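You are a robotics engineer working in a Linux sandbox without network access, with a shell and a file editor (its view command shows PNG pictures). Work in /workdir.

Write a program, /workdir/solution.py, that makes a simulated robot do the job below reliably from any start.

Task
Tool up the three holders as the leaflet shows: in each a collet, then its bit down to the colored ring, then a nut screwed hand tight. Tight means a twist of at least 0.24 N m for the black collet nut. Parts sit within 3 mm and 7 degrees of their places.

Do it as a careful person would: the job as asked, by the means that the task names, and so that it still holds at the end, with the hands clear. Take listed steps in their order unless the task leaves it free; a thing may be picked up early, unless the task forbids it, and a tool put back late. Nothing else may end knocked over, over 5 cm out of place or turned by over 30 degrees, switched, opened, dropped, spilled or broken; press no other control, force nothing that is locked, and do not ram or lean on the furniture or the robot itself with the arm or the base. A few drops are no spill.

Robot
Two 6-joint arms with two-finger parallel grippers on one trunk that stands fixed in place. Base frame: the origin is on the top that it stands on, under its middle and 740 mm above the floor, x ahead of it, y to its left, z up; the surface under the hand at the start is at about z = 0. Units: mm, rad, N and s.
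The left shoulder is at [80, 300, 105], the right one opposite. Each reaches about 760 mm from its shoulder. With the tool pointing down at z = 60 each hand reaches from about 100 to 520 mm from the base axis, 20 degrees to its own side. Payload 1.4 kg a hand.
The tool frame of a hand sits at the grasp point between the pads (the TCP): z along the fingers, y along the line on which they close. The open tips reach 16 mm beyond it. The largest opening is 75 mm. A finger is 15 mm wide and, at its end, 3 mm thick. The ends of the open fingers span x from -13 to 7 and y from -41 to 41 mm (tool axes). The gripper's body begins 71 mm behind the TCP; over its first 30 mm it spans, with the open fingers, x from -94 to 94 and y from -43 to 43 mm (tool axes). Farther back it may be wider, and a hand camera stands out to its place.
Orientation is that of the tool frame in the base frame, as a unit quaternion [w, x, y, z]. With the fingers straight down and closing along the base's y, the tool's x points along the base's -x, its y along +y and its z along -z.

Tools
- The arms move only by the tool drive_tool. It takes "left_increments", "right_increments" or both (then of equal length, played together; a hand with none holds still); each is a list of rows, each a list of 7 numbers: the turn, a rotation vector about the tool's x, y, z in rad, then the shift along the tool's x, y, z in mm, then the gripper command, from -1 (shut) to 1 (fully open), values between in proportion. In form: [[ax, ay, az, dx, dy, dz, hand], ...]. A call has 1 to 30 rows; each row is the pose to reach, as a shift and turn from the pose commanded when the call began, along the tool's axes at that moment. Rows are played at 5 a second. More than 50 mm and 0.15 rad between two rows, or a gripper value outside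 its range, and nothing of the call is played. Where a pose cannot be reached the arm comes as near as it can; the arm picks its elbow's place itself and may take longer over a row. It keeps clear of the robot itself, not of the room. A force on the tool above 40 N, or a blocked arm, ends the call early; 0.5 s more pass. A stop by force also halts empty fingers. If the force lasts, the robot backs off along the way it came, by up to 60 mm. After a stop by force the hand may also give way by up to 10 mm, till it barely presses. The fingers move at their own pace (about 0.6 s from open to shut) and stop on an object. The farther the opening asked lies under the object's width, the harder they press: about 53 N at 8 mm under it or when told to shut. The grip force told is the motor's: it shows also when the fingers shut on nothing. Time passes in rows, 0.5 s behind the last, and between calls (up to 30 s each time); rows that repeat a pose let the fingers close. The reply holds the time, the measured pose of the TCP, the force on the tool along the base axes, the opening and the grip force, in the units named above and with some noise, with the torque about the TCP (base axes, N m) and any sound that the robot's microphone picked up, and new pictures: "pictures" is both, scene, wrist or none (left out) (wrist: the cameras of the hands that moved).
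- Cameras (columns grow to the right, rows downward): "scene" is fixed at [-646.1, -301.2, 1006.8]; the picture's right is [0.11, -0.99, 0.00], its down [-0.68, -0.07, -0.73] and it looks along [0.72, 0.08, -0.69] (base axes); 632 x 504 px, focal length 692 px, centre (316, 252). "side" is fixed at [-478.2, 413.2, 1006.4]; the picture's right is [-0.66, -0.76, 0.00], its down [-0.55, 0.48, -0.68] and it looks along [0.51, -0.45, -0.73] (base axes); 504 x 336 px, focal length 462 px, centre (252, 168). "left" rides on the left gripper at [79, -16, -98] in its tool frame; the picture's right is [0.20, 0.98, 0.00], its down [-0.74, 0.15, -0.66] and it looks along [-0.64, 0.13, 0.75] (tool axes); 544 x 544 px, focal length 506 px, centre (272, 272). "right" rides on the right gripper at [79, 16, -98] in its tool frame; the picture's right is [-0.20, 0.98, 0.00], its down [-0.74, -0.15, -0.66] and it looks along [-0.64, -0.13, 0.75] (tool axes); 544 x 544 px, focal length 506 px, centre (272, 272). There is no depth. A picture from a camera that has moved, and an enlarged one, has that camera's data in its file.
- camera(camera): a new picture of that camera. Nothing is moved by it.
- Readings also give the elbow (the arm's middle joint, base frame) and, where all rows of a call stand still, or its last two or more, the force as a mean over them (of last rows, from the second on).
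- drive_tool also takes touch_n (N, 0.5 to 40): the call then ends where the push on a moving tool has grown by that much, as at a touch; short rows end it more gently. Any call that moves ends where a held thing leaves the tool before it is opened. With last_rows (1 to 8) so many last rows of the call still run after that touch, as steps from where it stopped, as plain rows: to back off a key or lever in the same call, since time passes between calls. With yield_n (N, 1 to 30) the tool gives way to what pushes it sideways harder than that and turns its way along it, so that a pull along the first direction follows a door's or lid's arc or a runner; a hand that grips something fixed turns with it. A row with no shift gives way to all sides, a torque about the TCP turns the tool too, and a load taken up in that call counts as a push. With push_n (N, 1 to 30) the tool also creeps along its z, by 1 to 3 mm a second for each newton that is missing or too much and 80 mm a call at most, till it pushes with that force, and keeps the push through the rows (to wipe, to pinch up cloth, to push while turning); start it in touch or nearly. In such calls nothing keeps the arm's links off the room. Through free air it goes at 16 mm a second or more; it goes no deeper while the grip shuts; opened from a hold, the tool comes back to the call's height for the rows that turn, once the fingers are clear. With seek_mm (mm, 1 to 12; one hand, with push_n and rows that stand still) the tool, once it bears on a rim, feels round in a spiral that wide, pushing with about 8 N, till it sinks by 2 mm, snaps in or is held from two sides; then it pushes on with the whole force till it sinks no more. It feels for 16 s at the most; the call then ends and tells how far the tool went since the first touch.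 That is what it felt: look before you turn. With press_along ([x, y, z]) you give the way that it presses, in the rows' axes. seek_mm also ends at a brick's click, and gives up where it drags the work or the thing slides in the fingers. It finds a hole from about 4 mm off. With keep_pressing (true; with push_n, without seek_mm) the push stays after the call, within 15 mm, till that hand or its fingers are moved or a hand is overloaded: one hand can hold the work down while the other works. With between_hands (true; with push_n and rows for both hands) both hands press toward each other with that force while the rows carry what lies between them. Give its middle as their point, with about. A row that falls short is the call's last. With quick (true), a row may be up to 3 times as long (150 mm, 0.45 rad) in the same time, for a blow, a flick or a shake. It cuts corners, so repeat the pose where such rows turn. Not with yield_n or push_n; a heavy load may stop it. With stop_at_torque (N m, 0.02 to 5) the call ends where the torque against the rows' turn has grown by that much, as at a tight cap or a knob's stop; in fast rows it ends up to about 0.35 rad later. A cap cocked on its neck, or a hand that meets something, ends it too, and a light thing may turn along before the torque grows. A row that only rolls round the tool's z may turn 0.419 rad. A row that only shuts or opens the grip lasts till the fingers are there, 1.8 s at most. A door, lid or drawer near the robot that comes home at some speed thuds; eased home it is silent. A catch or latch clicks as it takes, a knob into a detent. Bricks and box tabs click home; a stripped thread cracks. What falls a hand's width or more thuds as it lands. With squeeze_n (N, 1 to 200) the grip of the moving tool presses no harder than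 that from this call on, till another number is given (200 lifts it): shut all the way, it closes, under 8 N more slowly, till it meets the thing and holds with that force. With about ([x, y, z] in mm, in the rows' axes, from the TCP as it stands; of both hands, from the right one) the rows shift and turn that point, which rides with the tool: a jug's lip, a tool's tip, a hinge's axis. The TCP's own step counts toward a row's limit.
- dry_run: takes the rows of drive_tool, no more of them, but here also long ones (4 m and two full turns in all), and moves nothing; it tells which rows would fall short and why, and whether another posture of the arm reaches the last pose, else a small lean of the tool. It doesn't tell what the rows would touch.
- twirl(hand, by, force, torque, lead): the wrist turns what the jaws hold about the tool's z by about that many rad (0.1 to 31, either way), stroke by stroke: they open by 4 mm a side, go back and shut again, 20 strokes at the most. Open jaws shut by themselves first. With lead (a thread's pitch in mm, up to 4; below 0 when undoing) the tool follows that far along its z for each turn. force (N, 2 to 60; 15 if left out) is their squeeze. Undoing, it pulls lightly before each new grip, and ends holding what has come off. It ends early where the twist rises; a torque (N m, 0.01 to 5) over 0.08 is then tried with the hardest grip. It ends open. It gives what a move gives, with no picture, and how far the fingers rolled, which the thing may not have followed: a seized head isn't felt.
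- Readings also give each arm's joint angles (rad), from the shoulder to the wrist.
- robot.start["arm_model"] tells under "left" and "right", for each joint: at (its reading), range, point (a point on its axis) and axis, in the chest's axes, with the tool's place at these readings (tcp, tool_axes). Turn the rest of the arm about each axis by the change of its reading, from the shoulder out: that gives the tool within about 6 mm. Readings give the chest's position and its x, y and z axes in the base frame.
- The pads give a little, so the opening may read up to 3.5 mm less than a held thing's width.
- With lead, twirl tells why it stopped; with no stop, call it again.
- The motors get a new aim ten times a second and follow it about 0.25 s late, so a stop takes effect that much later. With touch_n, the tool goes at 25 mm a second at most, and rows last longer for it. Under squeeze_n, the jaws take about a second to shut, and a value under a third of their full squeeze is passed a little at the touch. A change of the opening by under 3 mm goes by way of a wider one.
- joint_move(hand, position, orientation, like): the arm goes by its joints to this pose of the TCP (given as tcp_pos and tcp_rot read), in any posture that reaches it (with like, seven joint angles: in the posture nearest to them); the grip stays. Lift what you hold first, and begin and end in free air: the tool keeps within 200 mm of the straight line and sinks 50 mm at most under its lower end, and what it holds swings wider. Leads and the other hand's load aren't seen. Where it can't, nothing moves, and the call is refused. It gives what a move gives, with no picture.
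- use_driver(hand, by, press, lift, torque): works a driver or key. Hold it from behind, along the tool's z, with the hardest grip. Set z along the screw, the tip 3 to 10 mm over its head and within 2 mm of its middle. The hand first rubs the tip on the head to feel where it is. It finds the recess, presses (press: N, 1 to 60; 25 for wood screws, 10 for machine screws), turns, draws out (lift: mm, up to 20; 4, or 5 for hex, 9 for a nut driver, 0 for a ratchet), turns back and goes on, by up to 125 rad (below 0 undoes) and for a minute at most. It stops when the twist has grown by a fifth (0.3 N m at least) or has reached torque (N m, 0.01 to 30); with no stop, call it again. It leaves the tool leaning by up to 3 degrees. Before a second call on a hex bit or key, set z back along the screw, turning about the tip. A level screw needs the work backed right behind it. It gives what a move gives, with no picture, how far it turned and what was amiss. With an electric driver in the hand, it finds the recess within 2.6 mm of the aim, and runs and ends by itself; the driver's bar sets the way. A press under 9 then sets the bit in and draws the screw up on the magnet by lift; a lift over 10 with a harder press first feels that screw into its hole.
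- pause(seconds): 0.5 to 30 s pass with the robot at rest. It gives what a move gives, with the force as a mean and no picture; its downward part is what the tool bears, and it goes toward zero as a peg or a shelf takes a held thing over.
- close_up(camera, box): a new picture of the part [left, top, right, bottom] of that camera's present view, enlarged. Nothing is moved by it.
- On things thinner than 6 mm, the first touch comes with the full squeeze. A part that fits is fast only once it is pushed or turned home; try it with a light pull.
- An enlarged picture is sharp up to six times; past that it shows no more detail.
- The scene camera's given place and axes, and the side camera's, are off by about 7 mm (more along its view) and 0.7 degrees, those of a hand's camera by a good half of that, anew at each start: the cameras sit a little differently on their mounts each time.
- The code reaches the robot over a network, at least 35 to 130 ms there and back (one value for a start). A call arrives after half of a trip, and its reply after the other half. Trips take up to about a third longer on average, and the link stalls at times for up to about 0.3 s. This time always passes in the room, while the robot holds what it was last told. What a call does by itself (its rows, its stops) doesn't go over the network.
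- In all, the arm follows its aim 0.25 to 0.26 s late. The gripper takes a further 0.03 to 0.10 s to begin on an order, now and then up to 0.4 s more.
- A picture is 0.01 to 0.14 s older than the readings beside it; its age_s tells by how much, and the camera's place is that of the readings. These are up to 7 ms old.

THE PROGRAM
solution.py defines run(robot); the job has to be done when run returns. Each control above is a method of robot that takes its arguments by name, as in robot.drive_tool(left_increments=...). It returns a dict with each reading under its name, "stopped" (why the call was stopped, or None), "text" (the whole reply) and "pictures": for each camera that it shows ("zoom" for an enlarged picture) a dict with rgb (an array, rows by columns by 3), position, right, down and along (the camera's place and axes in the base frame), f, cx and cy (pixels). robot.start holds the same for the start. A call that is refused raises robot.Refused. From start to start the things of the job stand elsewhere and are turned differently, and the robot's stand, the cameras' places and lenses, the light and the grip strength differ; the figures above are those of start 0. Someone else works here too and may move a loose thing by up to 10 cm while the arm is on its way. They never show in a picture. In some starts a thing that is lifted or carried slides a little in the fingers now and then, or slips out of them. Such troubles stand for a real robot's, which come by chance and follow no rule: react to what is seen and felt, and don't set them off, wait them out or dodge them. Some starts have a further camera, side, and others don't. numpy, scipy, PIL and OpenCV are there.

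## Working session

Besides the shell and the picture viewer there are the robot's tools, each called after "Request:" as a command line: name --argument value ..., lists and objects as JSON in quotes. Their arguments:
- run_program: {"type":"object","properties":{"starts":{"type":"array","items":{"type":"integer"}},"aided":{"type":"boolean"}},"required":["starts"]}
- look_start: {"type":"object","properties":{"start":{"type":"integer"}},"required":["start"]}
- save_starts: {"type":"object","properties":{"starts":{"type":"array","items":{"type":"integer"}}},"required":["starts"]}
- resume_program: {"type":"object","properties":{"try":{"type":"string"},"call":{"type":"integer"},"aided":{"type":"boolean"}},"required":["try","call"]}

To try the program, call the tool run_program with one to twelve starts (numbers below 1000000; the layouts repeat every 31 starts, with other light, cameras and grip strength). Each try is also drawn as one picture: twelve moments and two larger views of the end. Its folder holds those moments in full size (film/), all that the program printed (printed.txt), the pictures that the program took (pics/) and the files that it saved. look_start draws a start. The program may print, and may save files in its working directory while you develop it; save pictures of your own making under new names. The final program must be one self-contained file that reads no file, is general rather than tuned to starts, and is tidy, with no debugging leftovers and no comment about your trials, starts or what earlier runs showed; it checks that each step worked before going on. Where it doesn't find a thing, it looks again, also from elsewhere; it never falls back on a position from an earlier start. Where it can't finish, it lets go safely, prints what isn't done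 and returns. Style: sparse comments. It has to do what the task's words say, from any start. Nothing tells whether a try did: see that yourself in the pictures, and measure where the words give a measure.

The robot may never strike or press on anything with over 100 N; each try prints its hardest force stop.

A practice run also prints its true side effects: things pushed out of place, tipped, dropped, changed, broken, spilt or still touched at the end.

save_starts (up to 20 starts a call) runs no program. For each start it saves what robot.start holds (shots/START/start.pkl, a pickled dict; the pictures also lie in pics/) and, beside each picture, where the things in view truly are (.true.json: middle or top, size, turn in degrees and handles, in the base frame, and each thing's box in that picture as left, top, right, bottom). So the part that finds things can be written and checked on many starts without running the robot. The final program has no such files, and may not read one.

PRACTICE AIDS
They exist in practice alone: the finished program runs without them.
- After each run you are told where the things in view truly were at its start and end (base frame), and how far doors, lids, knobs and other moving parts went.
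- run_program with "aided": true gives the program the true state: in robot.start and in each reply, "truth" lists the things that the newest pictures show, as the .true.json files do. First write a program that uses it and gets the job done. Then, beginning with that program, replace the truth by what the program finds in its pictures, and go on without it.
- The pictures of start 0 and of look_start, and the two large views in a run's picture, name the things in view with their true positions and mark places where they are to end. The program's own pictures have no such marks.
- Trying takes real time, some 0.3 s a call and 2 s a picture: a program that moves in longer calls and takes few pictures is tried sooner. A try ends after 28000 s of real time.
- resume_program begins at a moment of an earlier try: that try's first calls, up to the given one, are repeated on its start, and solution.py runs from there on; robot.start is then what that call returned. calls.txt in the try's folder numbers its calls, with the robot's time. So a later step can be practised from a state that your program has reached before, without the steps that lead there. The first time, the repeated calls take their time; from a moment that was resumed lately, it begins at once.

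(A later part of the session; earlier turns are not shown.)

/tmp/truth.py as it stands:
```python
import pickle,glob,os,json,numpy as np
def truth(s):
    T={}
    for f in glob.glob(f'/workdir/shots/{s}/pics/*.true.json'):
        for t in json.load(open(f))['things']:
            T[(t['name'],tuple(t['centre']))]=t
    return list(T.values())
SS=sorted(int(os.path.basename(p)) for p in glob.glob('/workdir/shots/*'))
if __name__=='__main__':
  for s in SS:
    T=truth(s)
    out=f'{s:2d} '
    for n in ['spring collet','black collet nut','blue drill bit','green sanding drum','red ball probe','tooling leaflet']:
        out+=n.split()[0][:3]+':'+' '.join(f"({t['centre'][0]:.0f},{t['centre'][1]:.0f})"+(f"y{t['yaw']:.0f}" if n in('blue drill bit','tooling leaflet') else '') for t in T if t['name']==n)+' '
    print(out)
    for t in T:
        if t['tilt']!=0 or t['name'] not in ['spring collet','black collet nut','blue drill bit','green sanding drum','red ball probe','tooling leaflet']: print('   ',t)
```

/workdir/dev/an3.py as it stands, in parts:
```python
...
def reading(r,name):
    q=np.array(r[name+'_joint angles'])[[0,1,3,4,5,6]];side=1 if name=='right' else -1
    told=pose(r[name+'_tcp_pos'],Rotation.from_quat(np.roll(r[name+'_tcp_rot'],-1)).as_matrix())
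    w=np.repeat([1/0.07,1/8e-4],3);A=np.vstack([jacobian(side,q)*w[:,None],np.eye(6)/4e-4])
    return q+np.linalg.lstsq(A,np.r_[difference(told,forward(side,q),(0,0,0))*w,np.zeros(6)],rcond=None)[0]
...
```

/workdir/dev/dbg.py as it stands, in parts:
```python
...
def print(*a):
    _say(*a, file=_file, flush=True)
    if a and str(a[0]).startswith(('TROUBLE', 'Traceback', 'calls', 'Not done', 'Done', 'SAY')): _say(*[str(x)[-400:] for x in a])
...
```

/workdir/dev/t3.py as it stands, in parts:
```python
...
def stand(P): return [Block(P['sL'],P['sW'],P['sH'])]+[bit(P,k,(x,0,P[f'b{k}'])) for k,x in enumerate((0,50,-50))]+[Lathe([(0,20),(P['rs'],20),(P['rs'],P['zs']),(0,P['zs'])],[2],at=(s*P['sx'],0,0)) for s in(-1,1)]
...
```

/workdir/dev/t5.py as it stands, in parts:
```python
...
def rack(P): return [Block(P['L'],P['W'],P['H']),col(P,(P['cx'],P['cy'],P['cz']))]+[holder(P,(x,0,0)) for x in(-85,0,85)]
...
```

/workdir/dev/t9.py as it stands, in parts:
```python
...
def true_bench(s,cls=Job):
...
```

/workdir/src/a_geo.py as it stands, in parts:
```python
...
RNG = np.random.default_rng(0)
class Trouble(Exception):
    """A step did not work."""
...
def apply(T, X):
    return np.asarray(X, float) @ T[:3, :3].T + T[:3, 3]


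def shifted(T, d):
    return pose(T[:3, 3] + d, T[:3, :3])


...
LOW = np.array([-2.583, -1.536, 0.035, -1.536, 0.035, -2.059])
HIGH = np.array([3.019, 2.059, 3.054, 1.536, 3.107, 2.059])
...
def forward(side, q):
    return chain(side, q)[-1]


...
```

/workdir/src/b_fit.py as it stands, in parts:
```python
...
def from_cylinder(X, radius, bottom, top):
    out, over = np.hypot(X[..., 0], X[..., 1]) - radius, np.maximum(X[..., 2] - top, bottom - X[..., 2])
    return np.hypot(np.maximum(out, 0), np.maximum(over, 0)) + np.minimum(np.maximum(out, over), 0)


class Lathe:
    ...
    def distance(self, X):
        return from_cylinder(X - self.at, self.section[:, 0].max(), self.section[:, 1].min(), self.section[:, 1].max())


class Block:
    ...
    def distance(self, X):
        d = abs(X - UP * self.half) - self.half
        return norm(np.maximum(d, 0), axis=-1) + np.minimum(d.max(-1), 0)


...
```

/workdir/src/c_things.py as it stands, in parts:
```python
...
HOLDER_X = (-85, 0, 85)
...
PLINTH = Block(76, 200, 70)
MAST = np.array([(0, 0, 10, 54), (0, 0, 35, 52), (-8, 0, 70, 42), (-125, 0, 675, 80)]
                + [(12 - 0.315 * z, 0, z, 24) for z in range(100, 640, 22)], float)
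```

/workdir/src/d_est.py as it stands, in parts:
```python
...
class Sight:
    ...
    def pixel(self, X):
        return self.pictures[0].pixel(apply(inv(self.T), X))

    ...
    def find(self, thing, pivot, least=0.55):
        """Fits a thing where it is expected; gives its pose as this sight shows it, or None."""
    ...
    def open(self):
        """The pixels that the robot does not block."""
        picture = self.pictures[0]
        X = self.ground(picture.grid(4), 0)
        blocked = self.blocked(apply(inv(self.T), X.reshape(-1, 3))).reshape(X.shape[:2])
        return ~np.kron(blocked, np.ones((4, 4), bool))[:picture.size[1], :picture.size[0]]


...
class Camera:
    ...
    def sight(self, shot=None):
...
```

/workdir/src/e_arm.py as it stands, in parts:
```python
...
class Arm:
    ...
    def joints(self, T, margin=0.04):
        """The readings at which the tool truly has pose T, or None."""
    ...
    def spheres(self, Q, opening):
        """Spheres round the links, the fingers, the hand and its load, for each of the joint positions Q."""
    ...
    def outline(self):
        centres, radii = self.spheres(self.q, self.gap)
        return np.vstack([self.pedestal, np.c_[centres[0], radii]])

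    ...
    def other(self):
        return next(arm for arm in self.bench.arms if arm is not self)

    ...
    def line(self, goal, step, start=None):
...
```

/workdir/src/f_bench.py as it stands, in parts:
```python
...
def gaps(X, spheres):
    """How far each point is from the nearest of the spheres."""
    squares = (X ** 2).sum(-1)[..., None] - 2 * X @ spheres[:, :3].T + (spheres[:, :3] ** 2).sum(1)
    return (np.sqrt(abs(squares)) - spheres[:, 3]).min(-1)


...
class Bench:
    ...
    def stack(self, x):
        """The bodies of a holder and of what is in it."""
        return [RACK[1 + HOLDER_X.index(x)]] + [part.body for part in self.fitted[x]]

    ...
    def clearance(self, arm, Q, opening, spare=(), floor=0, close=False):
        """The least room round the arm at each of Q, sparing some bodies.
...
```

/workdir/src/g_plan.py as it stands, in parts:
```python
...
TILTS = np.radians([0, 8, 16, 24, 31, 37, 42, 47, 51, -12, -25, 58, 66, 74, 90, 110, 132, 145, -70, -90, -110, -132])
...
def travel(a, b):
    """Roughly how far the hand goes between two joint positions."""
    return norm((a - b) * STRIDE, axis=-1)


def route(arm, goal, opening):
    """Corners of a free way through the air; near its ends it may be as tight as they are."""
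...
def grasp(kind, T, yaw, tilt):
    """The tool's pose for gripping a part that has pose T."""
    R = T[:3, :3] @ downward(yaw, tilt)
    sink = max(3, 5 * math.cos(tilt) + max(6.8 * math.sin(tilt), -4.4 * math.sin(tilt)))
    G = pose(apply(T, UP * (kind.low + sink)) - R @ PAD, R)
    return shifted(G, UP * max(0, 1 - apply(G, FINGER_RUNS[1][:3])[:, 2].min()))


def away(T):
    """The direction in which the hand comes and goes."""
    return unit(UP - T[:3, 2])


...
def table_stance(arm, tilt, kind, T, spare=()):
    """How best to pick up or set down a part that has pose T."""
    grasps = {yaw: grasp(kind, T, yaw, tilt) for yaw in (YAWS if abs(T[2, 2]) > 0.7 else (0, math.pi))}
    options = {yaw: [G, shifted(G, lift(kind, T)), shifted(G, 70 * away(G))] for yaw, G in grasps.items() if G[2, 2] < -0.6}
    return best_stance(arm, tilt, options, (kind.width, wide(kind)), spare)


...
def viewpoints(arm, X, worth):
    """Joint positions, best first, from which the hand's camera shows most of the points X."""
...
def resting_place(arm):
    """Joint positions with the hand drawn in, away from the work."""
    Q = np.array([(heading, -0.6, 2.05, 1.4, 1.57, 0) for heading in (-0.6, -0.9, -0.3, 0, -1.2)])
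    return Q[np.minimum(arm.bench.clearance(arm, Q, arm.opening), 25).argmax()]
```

View /workdir/start0/pics/000_scene.png

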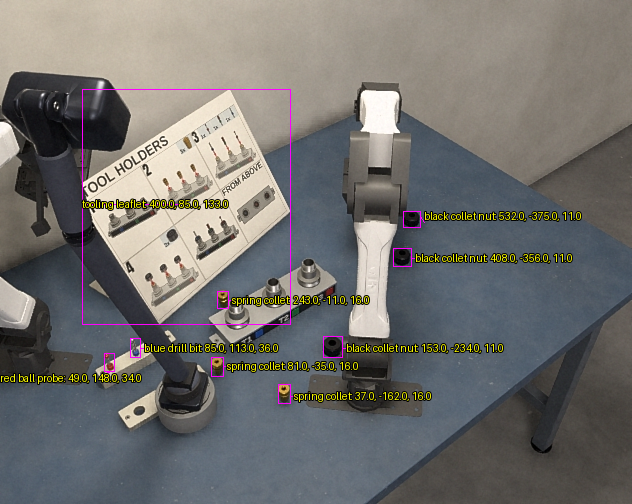

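```bash
cd /workdir/dev; cat lib.py; cat > t14.py <<'E'
from t9 import *
B=true_bench(0);L=B.arms[1];R=B.arms[0]
R.q=resting_place(R)
print('depth',B.depth,'left clear',B.clearance(L,L.q,75,floor=35))
X = apply(B.rack.T, [(x + dx, y, z) for x in HOLDER_X for dx in (-25, 25) for y, z in ((-45, 15), (0, 85))])
for g,a,q in viewpoints(L,X,np.ones(len(X))):
    t=time.time()
    try: r=len(route(L,q,75))
    except Trouble as e: r=e
    print(g,q,forward(-1,q)[:3,3],r,time.time()-t)
print(B.rack.T,B.leaflet.T)
E
python3 t14.py
```

```text
import sys,glob,pickle,os,json,time
sys.path[:0]=['/workdir/dev','/tmp']
for _f in sorted(glob.glob('/workdir/src/[a-y]_*.py')): exec(compile(open(_f).read(),_f,'exec'))
import plot
np.set_printoptions(precision=3,suppress=True,linewidth=170)
def start(s): return pickle.load(open(f'/workdir/shots/{s}/start.pkl','rb'))
def overlay(pic,fits,label='',gamma=.75,scale=1):
    im=(255*(pic.rgb/255.)**gamma).astype(np.uint8);im=cv2.resize(im,None,fx=scale,fy=scale,interpolation=cv2.INTER_CUBIC)
    for F in fits:
        uv,n,_=F.project(pic,F.outline())
        if not len(uv): continue
        d,w=pic.nearest_edge(uv,n,2)
        for p,g in zip(uv,(abs(d)<1.2)&(w>.3)): cv2.circle(im,tuple(np.round((p*scale-.5)*16).astype(int)),14,(0,255,0) if g else (255,0,255),-1,cv2.LINE_AA,4)
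    cv2.putText(im,label,(5,15),0,.5,(255,255,0));return im
def bundle(P,names,items,reaches,damp=.3):
    """items: (make(P)->bodies, fit, pictures)"""
    for reach in reaches:
        n=len(names);H=np.eye(n)*damp;b=np.zeros(n);sc=[];cache={}
        for make,F,pics in items:
            if make not in cache: cache[make]=(make(P),[make({**P,a:P[a]+1e-4}) for a in names])
            F.bodies,var=cache[make];F.refine(pics,(reach,));sc.append(F.score)
            T=F.T;eye=inv(T)[:3,3];ed=lambda B:np.vstack([x.edges(eye) for x in B]);E=ed(F.bodies)
            v=~hidden(F.bodies,E[:,:3],eye)
            if F.covered: v&=~F.covered(apply(T,E[:,:3]))
            D=[ed(B) for B in var];D=[(d if d.shape==E.shape else E)[v] for d in D];E=E[v]
            Hs=np.zeros((n+6,n+6));bs=np.zeros(n+6)
            for pic in pics:
                k=pic.shows(apply(T,E[:,:3]));uv,nn,J=F.project(pic,E)
                if not len(uv): continue
                d,w=pic.nearest_edge(uv,nn,reach);w=w/(1+(d/(.6*reach))**2)**2
                A=np.hstack([np.array([((pic.pixel(apply(T,x[k,:3]))-uv)*nn).sum(1)*1e4 for x in D]).T,(J*nn[:,None]).sum(2)])
                Hs+=A.T@(A*w[:,None]);bs+=A.T@(w*d)
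            Hs[n:,n:]+=2*np.eye(6);bs[n:]-=2*F.u;K=Hs[:n,n:]@inv(Hs[n:,n:])
            H+=Hs[:n,:n]-K@Hs[n:,:n];b+=bs[:n]-K@bs[n:]
        dx=np.linalg.solve(H,b)
        for a,d in zip(names,dx): P[a]+=d
        print(reach,np.mean(sc).round(3),np.min(sc).round(2),abs(dx).max().round(3))
    print({a:(round(float(P[a]),2),round(float(s),2)) for a,s in zip(names,np.sqrt(np.diag(inv(H)))*.5)})
    for make,F,pics in items: F.bodies=make(P);F.refine(pics,(2,2))
    print(np.array([F.score for _,F,_ in items]).round(2))
def shot(run,name):
    j=json.load(open(f'/workdir/runs/{run}/pics/{name}.json'));j['rgb']=cv2.imread(f'/workdir/runs/{run}/pics/{name}.png')[...,::-1].copy();return j
depth 438.3589021192272 left clear [0.493]
6.946860113707311 [ 1.287 -0.021  1.704  1.071  1.391  1.366] [ 86.851 -49.661 185.027] no free way for the arm 5.070123910903931
5.093052308697692 [1.173 0.067 1.194 1.351 1.427 0.942] [140.513 -44.085 285.62 ] no free way for the arm 4.694239377975464
4.303022814759295 [ 1.12  -0.078  1.892  1.099  1.647 -0.436] [204.396  73.229 126.27 ] no free way for the arm 3.928739309310913
[[   0.707    0.707    0.     240.563]
 [  -0.707    0.707    0.    -113.274]
 [   0.       0.       1.       0.   ]
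 [   0.       0.       0.       1.   ]] [[  0.875   0.485   0.    400.   ]
 [ -0.485   0.875   0.     85.   ]
 [  0.      0.      1.      0.   ]
 [  0.      0.      0.      1.   ]]
```

```bash
cd /workdir/dev; cat > t15.py <<'E'
from t9 import *
def route2(arm, goal, opening):
    room = partial(arm.bench.clearance, arm, opening=opening, floor=arm.bench.floor)
    start, ends = arm.q, room([arm.q, goal]) - 2

    def stretch(a, b):
        Q = np.linspace(a, b, 2 + int(travel(a, b) / 14))
        needed = np.minimum(margin, np.minimum(ends[0] + 0.1 * travel(Q, start), ends[1] + 0.1 * travel(Q, goal)))
        free = np.logical_and.accumulate(room(Q) >= needed)
        return b if free.all() else Q[max(free.sum() - 2, 0)]

    trees = [[start]], [[goal]]
    for attempt in range(900):
        margin = np.interp(attempt, (100, 600), (25, 8))
        target = start + RNG.choice([0, RNG.random(), 1]) * (goal - start)
        target += RNG.normal(size=6) * RNG.uniform(0, 0.6 + attempt / 300) * (0.5, 0.5, 0.45, 0.4, 0.2, 0.5)
        target = np.clip(target, np.maximum(LOW + 0.1, (-2,-2,0.6,-2,0.6,-3)), np.minimum(HIGH - 0.1,(3,3,3,3,2.6,3))) if attempt else start
        for tree in trees[::1 - 2 * (attempt % 2)]:
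            way = tree[travel(np.array([way[-1] for way in tree]), target).argmin()]
            target = stretch(way[-1], target)
            tree.append(way + [target])
        if not travel(trees[0][-1][-1], trees[1][-1][-1]):
            way = trees[0][-1] + trees[1][-1][::-1]
            for _ in range(3):
                dense = [q for a, b in zip(way, way[1:]) for q in np.linspace(a, b, 2 + int(travel(a, b) / 80))[1:]]
                way = way[:1]
                while dense:
                    i = next((i for i in range(len(dense) - 1, 0, -1) if not travel(stretch(way[-1], dense[i]), dense[i])), 0)
                    way, dense = way + [dense[i]], dense[i + 1:]
                way.reverse()
            return way[::-1]
    raise Trouble('no free way for the arm')
tot={}
for s in [0,3,8,12,16,20,24,27]:
    B=true_bench(s)
    for A in B.arms:
        keep=A.q,A.other.q
        A.other.q=resting_place(A.other)
        X = apply(B.rack.T, [(x + dx, y, z) for x in HOLDER_X for dx in (-25, 25) for y, z in ((-45, 15), (0, 85))])
        goals=[v[2] for v in viewpoints(A,X,np.ones(len(X)))[:1]]
        for p in B.loose[2::3]:
            st=min((table_stance(A,t,p.kind,p.T,p.column) for t in TILTS[:9]),key=lambda s:s.cost)
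            if st.cost<math.inf: G=grasp(p.kind,p.T,st.yaw,st.tilt);goals.append(A.joints(shifted(G,70*away(G))))
        out=f'{s} {A.name[0]}'
        for g in goals:
            out+=' |'
            for f in (route,route2):
                t=time.time()
                try: w=np.array(f(A,g,62));r=travel(w[1:],w[:-1]).sum()/travel(w[0],w[-1]);out+=f' {len(w)}:{r:.1f}'
                except Trouble: out+=' FAIL'
                out+=f'({time.time()-t:.1f})'
            A.q=g
        print(out,flush=True)
        A.q,A.other.q=keep
E
python3 t15.py
```

```text
0 r | 2:1.0(0.0) 2:1.0(0.0) | 2:1.0(0.0) 2:1.0(0.0) | 2:1.0(0.0) 2:1.0(0.0) | 3:1.0(0.1) 3:1.0(0.1)
0 l | FAIL(5.0) 4:1.4(0.9) | 2:1.0(0.0) 2:1.0(0.0) | 2:1.0(0.0) 2:1.0(0.0) | 2:1.0(0.0) 2:1.0(0.0)
3 r | 3:1.0(0.1) 3:1.0(0.0) | 2:1.0(0.0) 2:1.0(0.0) | 2:1.0(0.0) 2:1.0(0.0) | 2:1.0(0.0) 2:1.0(0.0)
3 l | 2:1.0(0.0) 2:1.0(0.0) | 2:1.0(0.0) 2:1.0(0.0) | 2:1.0(0.0) 2:1.0(0.0)
8 r | 2:1.0(0.0) 2:1.0(0.0) | 2:1.0(0.0) 2:1.0(0.0) | 2:1.0(0.0) 2:1.0(0.0) | 2:1.0(0.0) 2:1.0(0.0)
8 l | 4:1.1(0.8) 3:1.1(0.2) | 2:1.0(0.0) 2:1.0(0.0) | 3:1.0(0.1) 3:1.0(0.0)
12 r | 2:1.0(0.0) 2:1.0(0.0) | 2:1.0(0.0) 2:1.0(0.0) | 2:1.0(0.0) 2:1.0(0.0)
12 l | FAIL(4.6) 3:1.5(0.2) | 2:1.0(0.0) 2:1.0(0.0) | 3:1.0(0.1) 3:1.0(0.0)
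16 r | 2:1.0(0.0) 2:1.0(0.0) | 2:1.0(0.0) 2:1.0(0.0) | 2:1.0(0.0) 2:1.0(0.0)
16 l | 2:1.0(0.0) 2:1.0(0.0) | 2:1.0(0.0) 2:1.0(0.0) | 3:1.0(0.1) 3:1.0(0.0)
20 r | 2:1.0(0.0) 2:1.0(0.0) | 2:1.0(0.0) 2:1.0(0.0) | 2:1.0(0.0) 2:1.0(0.0) | 4:1.0(0.2) 3:1.0(0.1)
20 l | 3:1.0(0.2) 3:1.1(0.2) | 2:1.0(0.0) 2:1.0(0.0) | 3:1.0(0.1) 3:1.0(0.1) | 4:1.1(0.6) 4:1.1(0.3)
24 r | 2:1.0(0.0) 2:1.0(0.0) | 2:1.0(0.0) 2:1.0(0.0) | 2:1.0(0.0) 2:1.0(0.0) | 3:1.0(0.2) 3:1.0(0.1)
24 l | 3:1.2(3.2) 4:1.2(0.4) | 2:1.0(0.0) 2:1.0(0.0) | 2:1.0(0.0) 2:1.0(0.0)
27 r | 2:1.0(0.0) 2:1.0(0.0) | 2:1.0(0.0) 2:1.0(0.0) | 2:1.0(0.0) 2:1.0(0.0) | 2:1.0(0.0) 2:1.0(0.0)
27 l | 3:1.0(0.2) 3:1.2(0.1) | 2:1.0(0.0) 2:1.0(0.0) | 2:1.0(0.0) 2:1.0(0.0)
```

```bash
cd /workdir/dev; cat > t16.py <<'E'
from t9 import *
from an3 import reading
L=pickle.load(open('/workdir/runs/017_start8/log.pkl','rb'))
B=true_bench(8);R,A=B.arms
for n,tool,kw,r in L:
    if n in (265,267,269,278) and 'left_tcp_pos' in r:
        R.q=reading(r,'right');A.q=reading(r,'left');R.gap=r['right_finger_gap']
        X,rad=R.spheres(R.q,R.gap);o=A.outline();D=norm(X[0][:,None]-o[:,:3],axis=2)-rad[:,None]-o[:,3]
        i,j=np.unravel_index(D.argmin(),D.shape)
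        print(n,A.q,r['left_tcp_pos'],r['right_tcp_pos'],D.min(),i,j,X[0][i],o[j])
Q = np.array([(heading, -0.6, 2.05, 1.4, 1.57, 0) for heading in (-0.6, -0.9, -0.3, 0, -1.2,-1.5)])
print(B.clearance(A,Q,75),forward(-1,Q)[:,:3,3],B.depth,B.rack.T,B.leaflet.T)
E
python3 t16.py
```

```text
267 [ 0.007 -0.602  2.043  1.394  1.569  0.007] [196.2, 298.4, 171.4] [387.9, -120.7, 141.9] 311.3927381350114 46 27 [293.042 -94.503 232.609] [247.654 249.25  253.957  17.   ]
269 [ 0.007 -0.602  2.044  1.401  1.573  0.007] [194.2, 299.1, 171.0] [249.4, 199.3, 99.7] -3.1638617470920956 37 22 [230.391 241.925 193.273] [213.907 256.657 198.995   9.   ]
278 [ 0.007 -0.602  2.045  1.407  1.571  0.007] [192.9, 298.8, 170.6] [255.2, 203.9, 102.6] -1.7238676652757903 37 22 [234.341 245.74  196.146] [212.65  256.392 198.471   9.   ]
[ 18.865  18.865  18.865 -11.252  18.865  18.865] [[170.547 375.469 169.188]
 [143.307 404.767 169.188]
 [187.912 339.429 169.188]
 [193.851 299.868 169.188]
 [108.626 424.707 169.188]
 [ 69.6   433.507 169.188]] 435.63115503162965 [[   0.707    0.707    0.     452.563]
 [  -0.707    0.707    0.    -184.274]
 [   0.       0.       1.       0.   ]
 [   0.       0.       0.       1.   ]] [[  0.629   0.777   0.    626.   ]
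 [ -0.777   0.629   0.     52.   ]
 [  0.      0.      1.      0.   ]
 [  0.      0.      0.      1.   ]]
```

View /workdir/shots/8/pics/000_scene.png

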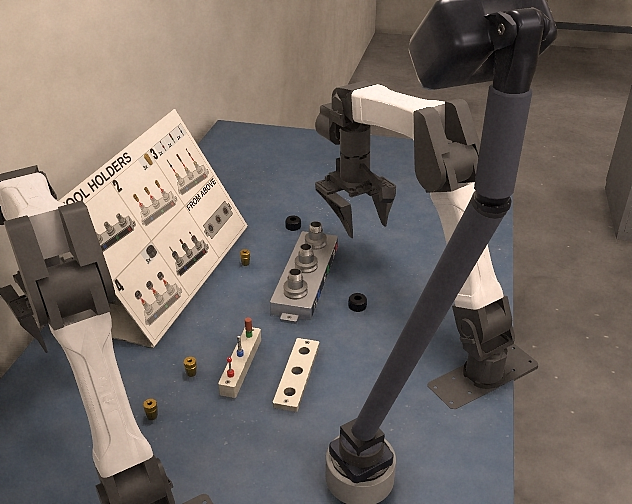

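```bash
cd /workdir/dev; cat > t17.py <<'E'
from t9 import *
ims=[]
for s in [8,3,12,16,20,24,27,9]:
    S=start(s);B=true_bench(s);cam=B.cameras[0];sg=cam.sight(S['pictures']['scene'])
    sg.find(B.stand,(0,0,25),.3);sg.find(B.rack,(0,0,30),.3)
    T=B.stand.T
    for h in (0,):
        g=np.stack(np.meshgrid(np.arange(-110,110,.8),np.arange(50,-130,-.8)),-1);X=apply(T,np.concatenate([g,np.full(g.shape[:2]+(1,),10.)],-1))
        uv=np.float32(sg.pixel(X)-.5);im=cv2.remap(sg.pictures[0].rgb,uv,None,cv2.INTER_CUBIC)
        for y in range(-120,50,20): cv2.line(im,(0,int((50-y)/.8)),(8,int((50-y)/.8)),(255,255,0));cv2.putText(im,str(y),(10,int((50-y)/.8)+3),0,.3,(255,255,0))
        for x in range(-100,101,20): cv2.line(im,(int((x+110)/.8),215),(int((x+110)/.8),225),(255,255,0))
        ims.append(im)
cv2.imwrite('/workdir/v/tray.png',np.vstack([np.hstack(ims[:4]),np.hstack(ims[4:])])[...,::-1])
E
python3 t17.py
```

```text
(no output)
```

View /workdir/v/tray.png

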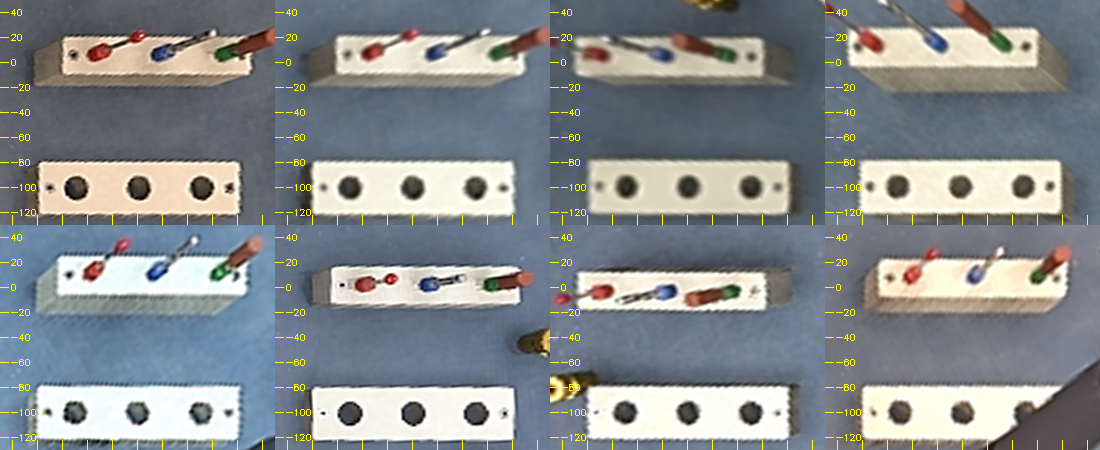

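```bash
cd /workdir; grep -v "fit#" runs/017_start8/log.txt | sed -n '327,337p;438,452p' | cut -c1-200; cd dev; python3 - <<'E'
import pickle,numpy as np
L=pickle.load(open('/workdir/runs/017_start8/log.pkl','rb'))
for n,t,kw,r in L:
    if 1127<=n<=1135 and 'right_tcp_pos' in r: print(n,t,r['right_tcp_pos'],r['right_force'],r['right_finger_gap'],r['right_finger_force'],[np.round(x,2).tolist() for x in kw.get('right_increments',[])[-1:]])
E
```

```text
PLAN collet 0 0.36845605736140713 [ 406.98 -477.38   15.5 ] right [16. 84. 12.] None
> pick call 698 t 892
      glide 700 [ 406.74 -469.91   67.3 ] err [ 3.93  7.07 -8.87] F [-0.9  1.5 -0.5] gap 53.8
      glide 701 [ 406.02 -475.42   51.76] err [ 5.34  5.23 -3.05] F [-0.4  1.2  2. ] gap 53.8
      settle False 10 [ 5.42  5.13 -3.03] -> [ 5.48  3.96 -7.43]
      settle False 5 [ 5.98  6.42 -8.91] -> [  2.31   4.55 -12.72]
      glide 720 [ 406.7  -465.71  109.08] err [  2.87   1.63 -18.49] F [-1.4 -0.2 -1.4] gap 18.9
> insert call 720 t 926
      in hand [-8.01  0.26  1.67] axis [-0.28  0.02 -0.96]
      settle False 10 [ 3.25 -1.19  2.98] -> [  0.6    0.1  -10.46]
      in hand [-8.29  0.15  1.96] axis [-0.28  0.03 -0.96]
TROUBLE the collet does not go in
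> recover call 1119 t 1427
      glide 1121 [ 442.48 -184.3   115.22] err [  3.73   2.18 -10.26] F [-2.3 -1.6 -1.4] gap 18.9
      glide 1122 [ 446.21 -182.12  124.95] err [  4.46   2.21 -17.72] F [-2.2 -1.3 -1.4] gap 18.9
      glide 1123 [ 450.67 -179.91  127.23] err [  5.45   2.44 -16.2 ] F [ 1.8 -0.2  0.8] gap 18.9
      glide 1124 [ 456.11 -177.47  131.04] err [  4.06   2.31 -16.59] F [-4.9 -2.8 -4. ] gap 18.9
      glide 1125 [ 460.17 -175.16  134.45] err [  4.59   1.58 -15.09] F [-3.8 -0.9 -3.1] gap 18.9
> put_aside call 1125 t 1437
  > set_down call 1125 t 1437
      in hand [-8.72 -0.1   2.07] axis [-0.31  0.   -0.95]
      glide 1127 [165.39 -98.92  35.73] err [  3.35  -0.47 -11.26] F [-1.2 -4.2  4.7] gap 18.9
      settle False 4 [  3.28  -0.67 -11.33] -> [  0.89   2.06 -10.81]
    > release call 1132 t 1452
  !! 1133 drive_tool stopped in row 2 (right hand): the force on the tool passed its limit at 40 N (the readings are from after the stop); the commanded pose is now the measured one
TROUBLE stopped in row 2 (right hand): the force on the tool passed its limit at 40 N (the readings are from after the stop); the commanded pose is now the measured one
1127 drive_tool [167.3, -86.4, 29.0] [-1.2, -4.2, 4.7] 18.9 50.8 [[0.01, -0.01, -0.0, 5.86, -0.02, 34.12, -1.0]]
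1128 drive_tool [165.8, -85.4, 29.2] [-1.9, 1.1, 0.3] 18.9 51.0 [[0.0, 0.0, -0.0, 0.82, -1.1, -0.27, -1.0]]
1129 drive_tool [162.5, -82.8, 29.9] [0.2, 2.6, 2.0] 18.9 51.0 [[0.0, -0.01, -0.0, -0.38, 0.82, 0.04, -1.0]]
1130 drive_tool [164.2, -83.3, 29.5] [-2.7, -1.4, 0.4] 18.9 50.6 [[-0.01, 0.01, 0.01, -0.39, 0.36, 0.15, -1.0]]
1131 drive_tool [164.8, -83.7, 29.7] [-2.5, -1.9, 0.2] 18.9 51.8 [[0.01, 0.0, -0.0, 0.36, -0.58, -0.05, -1.0]]
1132 drive_tool [164.4, -83.2, 25.4] [-4.3, -6.9, 23.2] 18.9 50.6 [[-0.05, 0.07, 0.02, 12.78, 3.04, 24.58, -1.0]]
1133 drive_tool [165.7, -81.6, 22.5] [-1.5, -0.1, 5.2] 33.3 0.0 [[0.0, -0.02, -0.0, -9.43, -2.69, -10.28, -0.03]]
1134 joint_move [165.6, -81.4, 22.8] [-0.6, -0.3, 1.7] 33.3 0.2 []
1135 drive_tool [159.0, -82.4, 24.2] [-1.1, -0.6, 2.0] 49.3 0.0 [[-0.0, 0.0, 0.0, 0.0, 0.0, 0.0, 0.31]]
```

```bash
cd /workdir/dev; cat an4.py; python3 an3.py 017_start8 698 722 1;  python3 an3.py 017_start8 698 722 2 | head -8; python3 an3.py 017_start8 1120 1127 1;python3 an3.py 017_start8 1120 1127 2
```

```text
from an3 import *
import glob
rows=[]
for run in sorted(glob.glob('/workdir/runs/017*')):
    run=run.split('/')[-1]
    for name in ('right','left'):
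      for d in plays(run,name):
        R=d['rows']
        if len(R)<3 or abs(R[-2]-R[-3]).max()>1e-3 or abs(d['F']).max()>4.5: continue
        side=1 if name=='right' else -1;F=chain(side,d['q1']);w=F[5][:3,3]
        for j in range(6):
            s=np.sign(R[-2,j]-R[-1,j]);mv=s*(d['q1'][j]-d['q0'][j])
            if abs(R[-2,j]-R[-1,j])>0.9*LAG[j] and mv>0.003 and (s*np.diff(R[:-1,j])>-1e-3).all():
                arm=(w-F[j][:3,3])[:2]@unit((w-F[0][:3,3])[:2]) if j<3 else (F[6][:3,3]-F[3][:3,3])[:2]@unit((w-F[0][:3,3])[:2])
                rows.append((int(run.split('start')[1])+100*(side<0),j,s,s*(R[-2,j]-d['q1'][j])*1e3,arm,mv*1e3,np.diff(R[-4:-2,j])[0]*s*1e3 if len(R)>3 else 0))
A=np.array(rows);pickle.dump(A,open('/tmp/lag.pkl','wb'))
for j in range(6):
  for s in (1,-1):
    M=A[(A[:,1]==j)&(A[:,2]==s)];out=f'q{j+1} {s:+d} n={len(M)} '
    edges=np.percentile(M[:,4],[0,20,40,60,80,100])
    for a,b in zip(edges,edges[1:]):
        m=M[(M[:,4]>=a)&(M[:,4]<=b)];out+=f' | {np.median(m[:,4]):.0f}: {np.median(m[:,3]):.0f}±{np.std(m[:,3]):.0f}'
    print(out)
for j in (1,2,3):
  for st in np.unique(A[:,0]):
    out=f'q{j+1} start {st:.0f}'
    for s in (1,-1):
        M=A[(A[:,1]==j)&(A[:,2]==s)&(A[:,0]==st)]
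        if len(M)>8:
            X=np.c_[np.ones(len(M)),(M[:,4]-300*(j<3))/100];c=np.linalg.lstsq(X,M[:,3],rcond=None)[0];out+=f' | {s:+d} n={len(M):3d} {c.round(1)} sd {np.std(M[:,3]-X@c):.1f}'
    print(out)
```

```bash
cd /workdir/dev; cat > t18.py <<'E'
from t9 import *
from an3 import reading
L=pickle.load(open('/workdir/runs/017_start0/log.pkl','rb'))
B=true_bench(0);R,A=B.arms
for n,tool,kw,r in L:
    if n in (61,62,66,67) and 'left_tcp_pos' in r:
        R.q=reading(r,'right');R.gap=r['right_finger_gap']
        X,rad=R.spheres(R.q,R.gap);X=X[0]
        for nm,d in (('plinth',PLINTH.distance(X-R.foot+(7,0,0))),('ped',from_cylinder(X-R.foot,50,-20,130)),('mast',gaps(X,MAST)),('upper',(norm(X[:,None]-X[None,:3],axis=-1)-rad[:3]).min(1))):
            d=(d-rad)[8 if nm!='upper' else 12:];i=d.argmin();print(n,nm,round(d[i],1),i+(8 if nm!='upper' else 12),X[i+(8 if nm!='upper' else 12)])
        print(r['right_tcp_pos'],R.q)
E
python3 t18.py; sed -n 1,40p t12.py
```

```text
61 plinth 30.8 12 [  67.127 -179.502   96.843]
61 ped 67.7 12 [  67.127 -179.502   96.843]
61 mast 58.9 37 [ 39.594 -68.256 153.545]
61 upper 44.3 46 [  10.744 -211.314  229.595]
[43.7, -162.9, 109.2] [ 1.493 -0.152  2.097  1.422  1.481  0.278]
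62 plinth 8.1 12 [  65.175 -188.861   68.046]
62 ped 58.3 12 [  65.175 -188.861   68.046]
62 mast 43.9 37 [ 38.138 -76.001 121.718]
62 upper 33.5 46 [   9.279 -216.799  201.871]
[41.8, -171.9, 80.0] [ 1.497 -0.138  2.215  1.318  1.477  0.282]
66 plinth 27.4 12 [  66.418 -182.536   94.884]
66 ped 64.6 12 [  66.418 -182.536   94.884]
66 mast 57.8 37 [ 39.291 -70.487 150.184]
66 upper 43.3 46 [  10.349 -212.46   228.206]
[43.0, -165.7, 107.1] [ 1.493 -0.15   2.109  1.421  1.478  0.279]
67 plinth 8.0 12 [  65.331 -189.025   68.212]
67 ped 58.1 12 [  65.331 -189.025   68.212]
67 mast 43.5 37 [ 38.066 -75.929 121.268]
67 upper 33.5 46 [   9.511 -216.346  202.196]
[41.8, -172.0, 80.1] [ 1.497 -0.133  2.213  1.321  1.478  0.281]
from lib import *
from t9 import *
D=pickle.load(open('/workdir/runs/016_start12/dry.pkl','rb'))
B=true_bench(12);A=B.arms[0];A.estimate.x[A.estimate.slots[A]]=0
L=pickle.load(open('/workdir/runs/015_start0/log.pkl','rb'))
extra=[np.array(l[3]['right_joint angles'])[[0,1,3,4,5,6]] for l in L if l[0] in (33,36,39,42,45)]
def feats(q):
    X,r=A.spheres(q,75);X=X[0];n=LINK_COUNT
    G={'fing':slice(n,n+26),'body':slice(n+26,n+34),'cam':slice(n+34,n+37),'wr':slice(8,n)}
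    out={}
    for k,s in G.items():
        out[k+'-ped']=(from_cylinder(X[s]-A.foot,50,-20,130)-r[s]).min()
        out[k+'-sh']=(norm(X[s]-(A.foot+rz(q[0])@(20,0,105)),axis=1)-r[s]-50).min()
        out[k+'-up']=(norm(X[s,None]-X[None,:3],axis=-1)-r[:3]-r[s,None]).min()
        out[k+'-mast']=(gaps(X[s],MAST)-r[s]).min()
    return out
rows=[(feats(d[0]),0 if 'every' in d[4] else 1 if 'no clear' in d[4] else 2,d) for d in D]
keys=list(rows[0][0])
F=np.array([[f[k] for k in keys] for f,_,_ in rows]);y=np.array([c for _,c,_ in rows])
for i,k in enumerate(keys): print(k,np.sort(F[y==0,i])[:8].round())
lo=F[y==0].min(0)
for q in extra:
    f=np.array(list(feats(q).values()));j=np.argsort(f-lo)[:3];print('start0',q.round(2),[(keys[i],f[i].round()) for i in j])
for f,c,d in zip(F,y,[r[2] for r in rows]):
    if c==1:
        j=np.argsort(f-lo)[:3];print(d[0].round(2),[(keys[i],int(f[i])) for i in j],d[4].split('short by')[1][:22])
print('-----')
def box(X,lo,hi):
    c,h=(np.array(lo)+hi)/2,(np.array(hi)-lo)/2;d=abs(X-c)-h
    return norm(np.maximum(d,0),axis=-1)+np.minimum(d.max(-1),0)
Q=np.array([d[0] for d in D]+extra);y=np.r_[y,[1]*len(extra)]
X,r=A.spheres(Q,75);X=X[:,LINK_COUNT:]-A.foot;r=r[LINK_COUNT:]
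res=[]
for a0 in (-60,-45,-30):
 for a in (30,45,60):
  for b in (50,70,85,100,115,130):
    for h in (20,40,60,80,100,130):
        d=(box(X,(a0,-b,0),(a,b,h))-r).min(1);m=d[y==0].min();res.append(((d[y==1]<m).sum(),(d[-5:]<m).sum(),a0,a,b,h,m.round()))
for x in sorted(res,reverse=True)[:12]: print(x)
# picture of where hands were: top view of the lowest hand spheres
```

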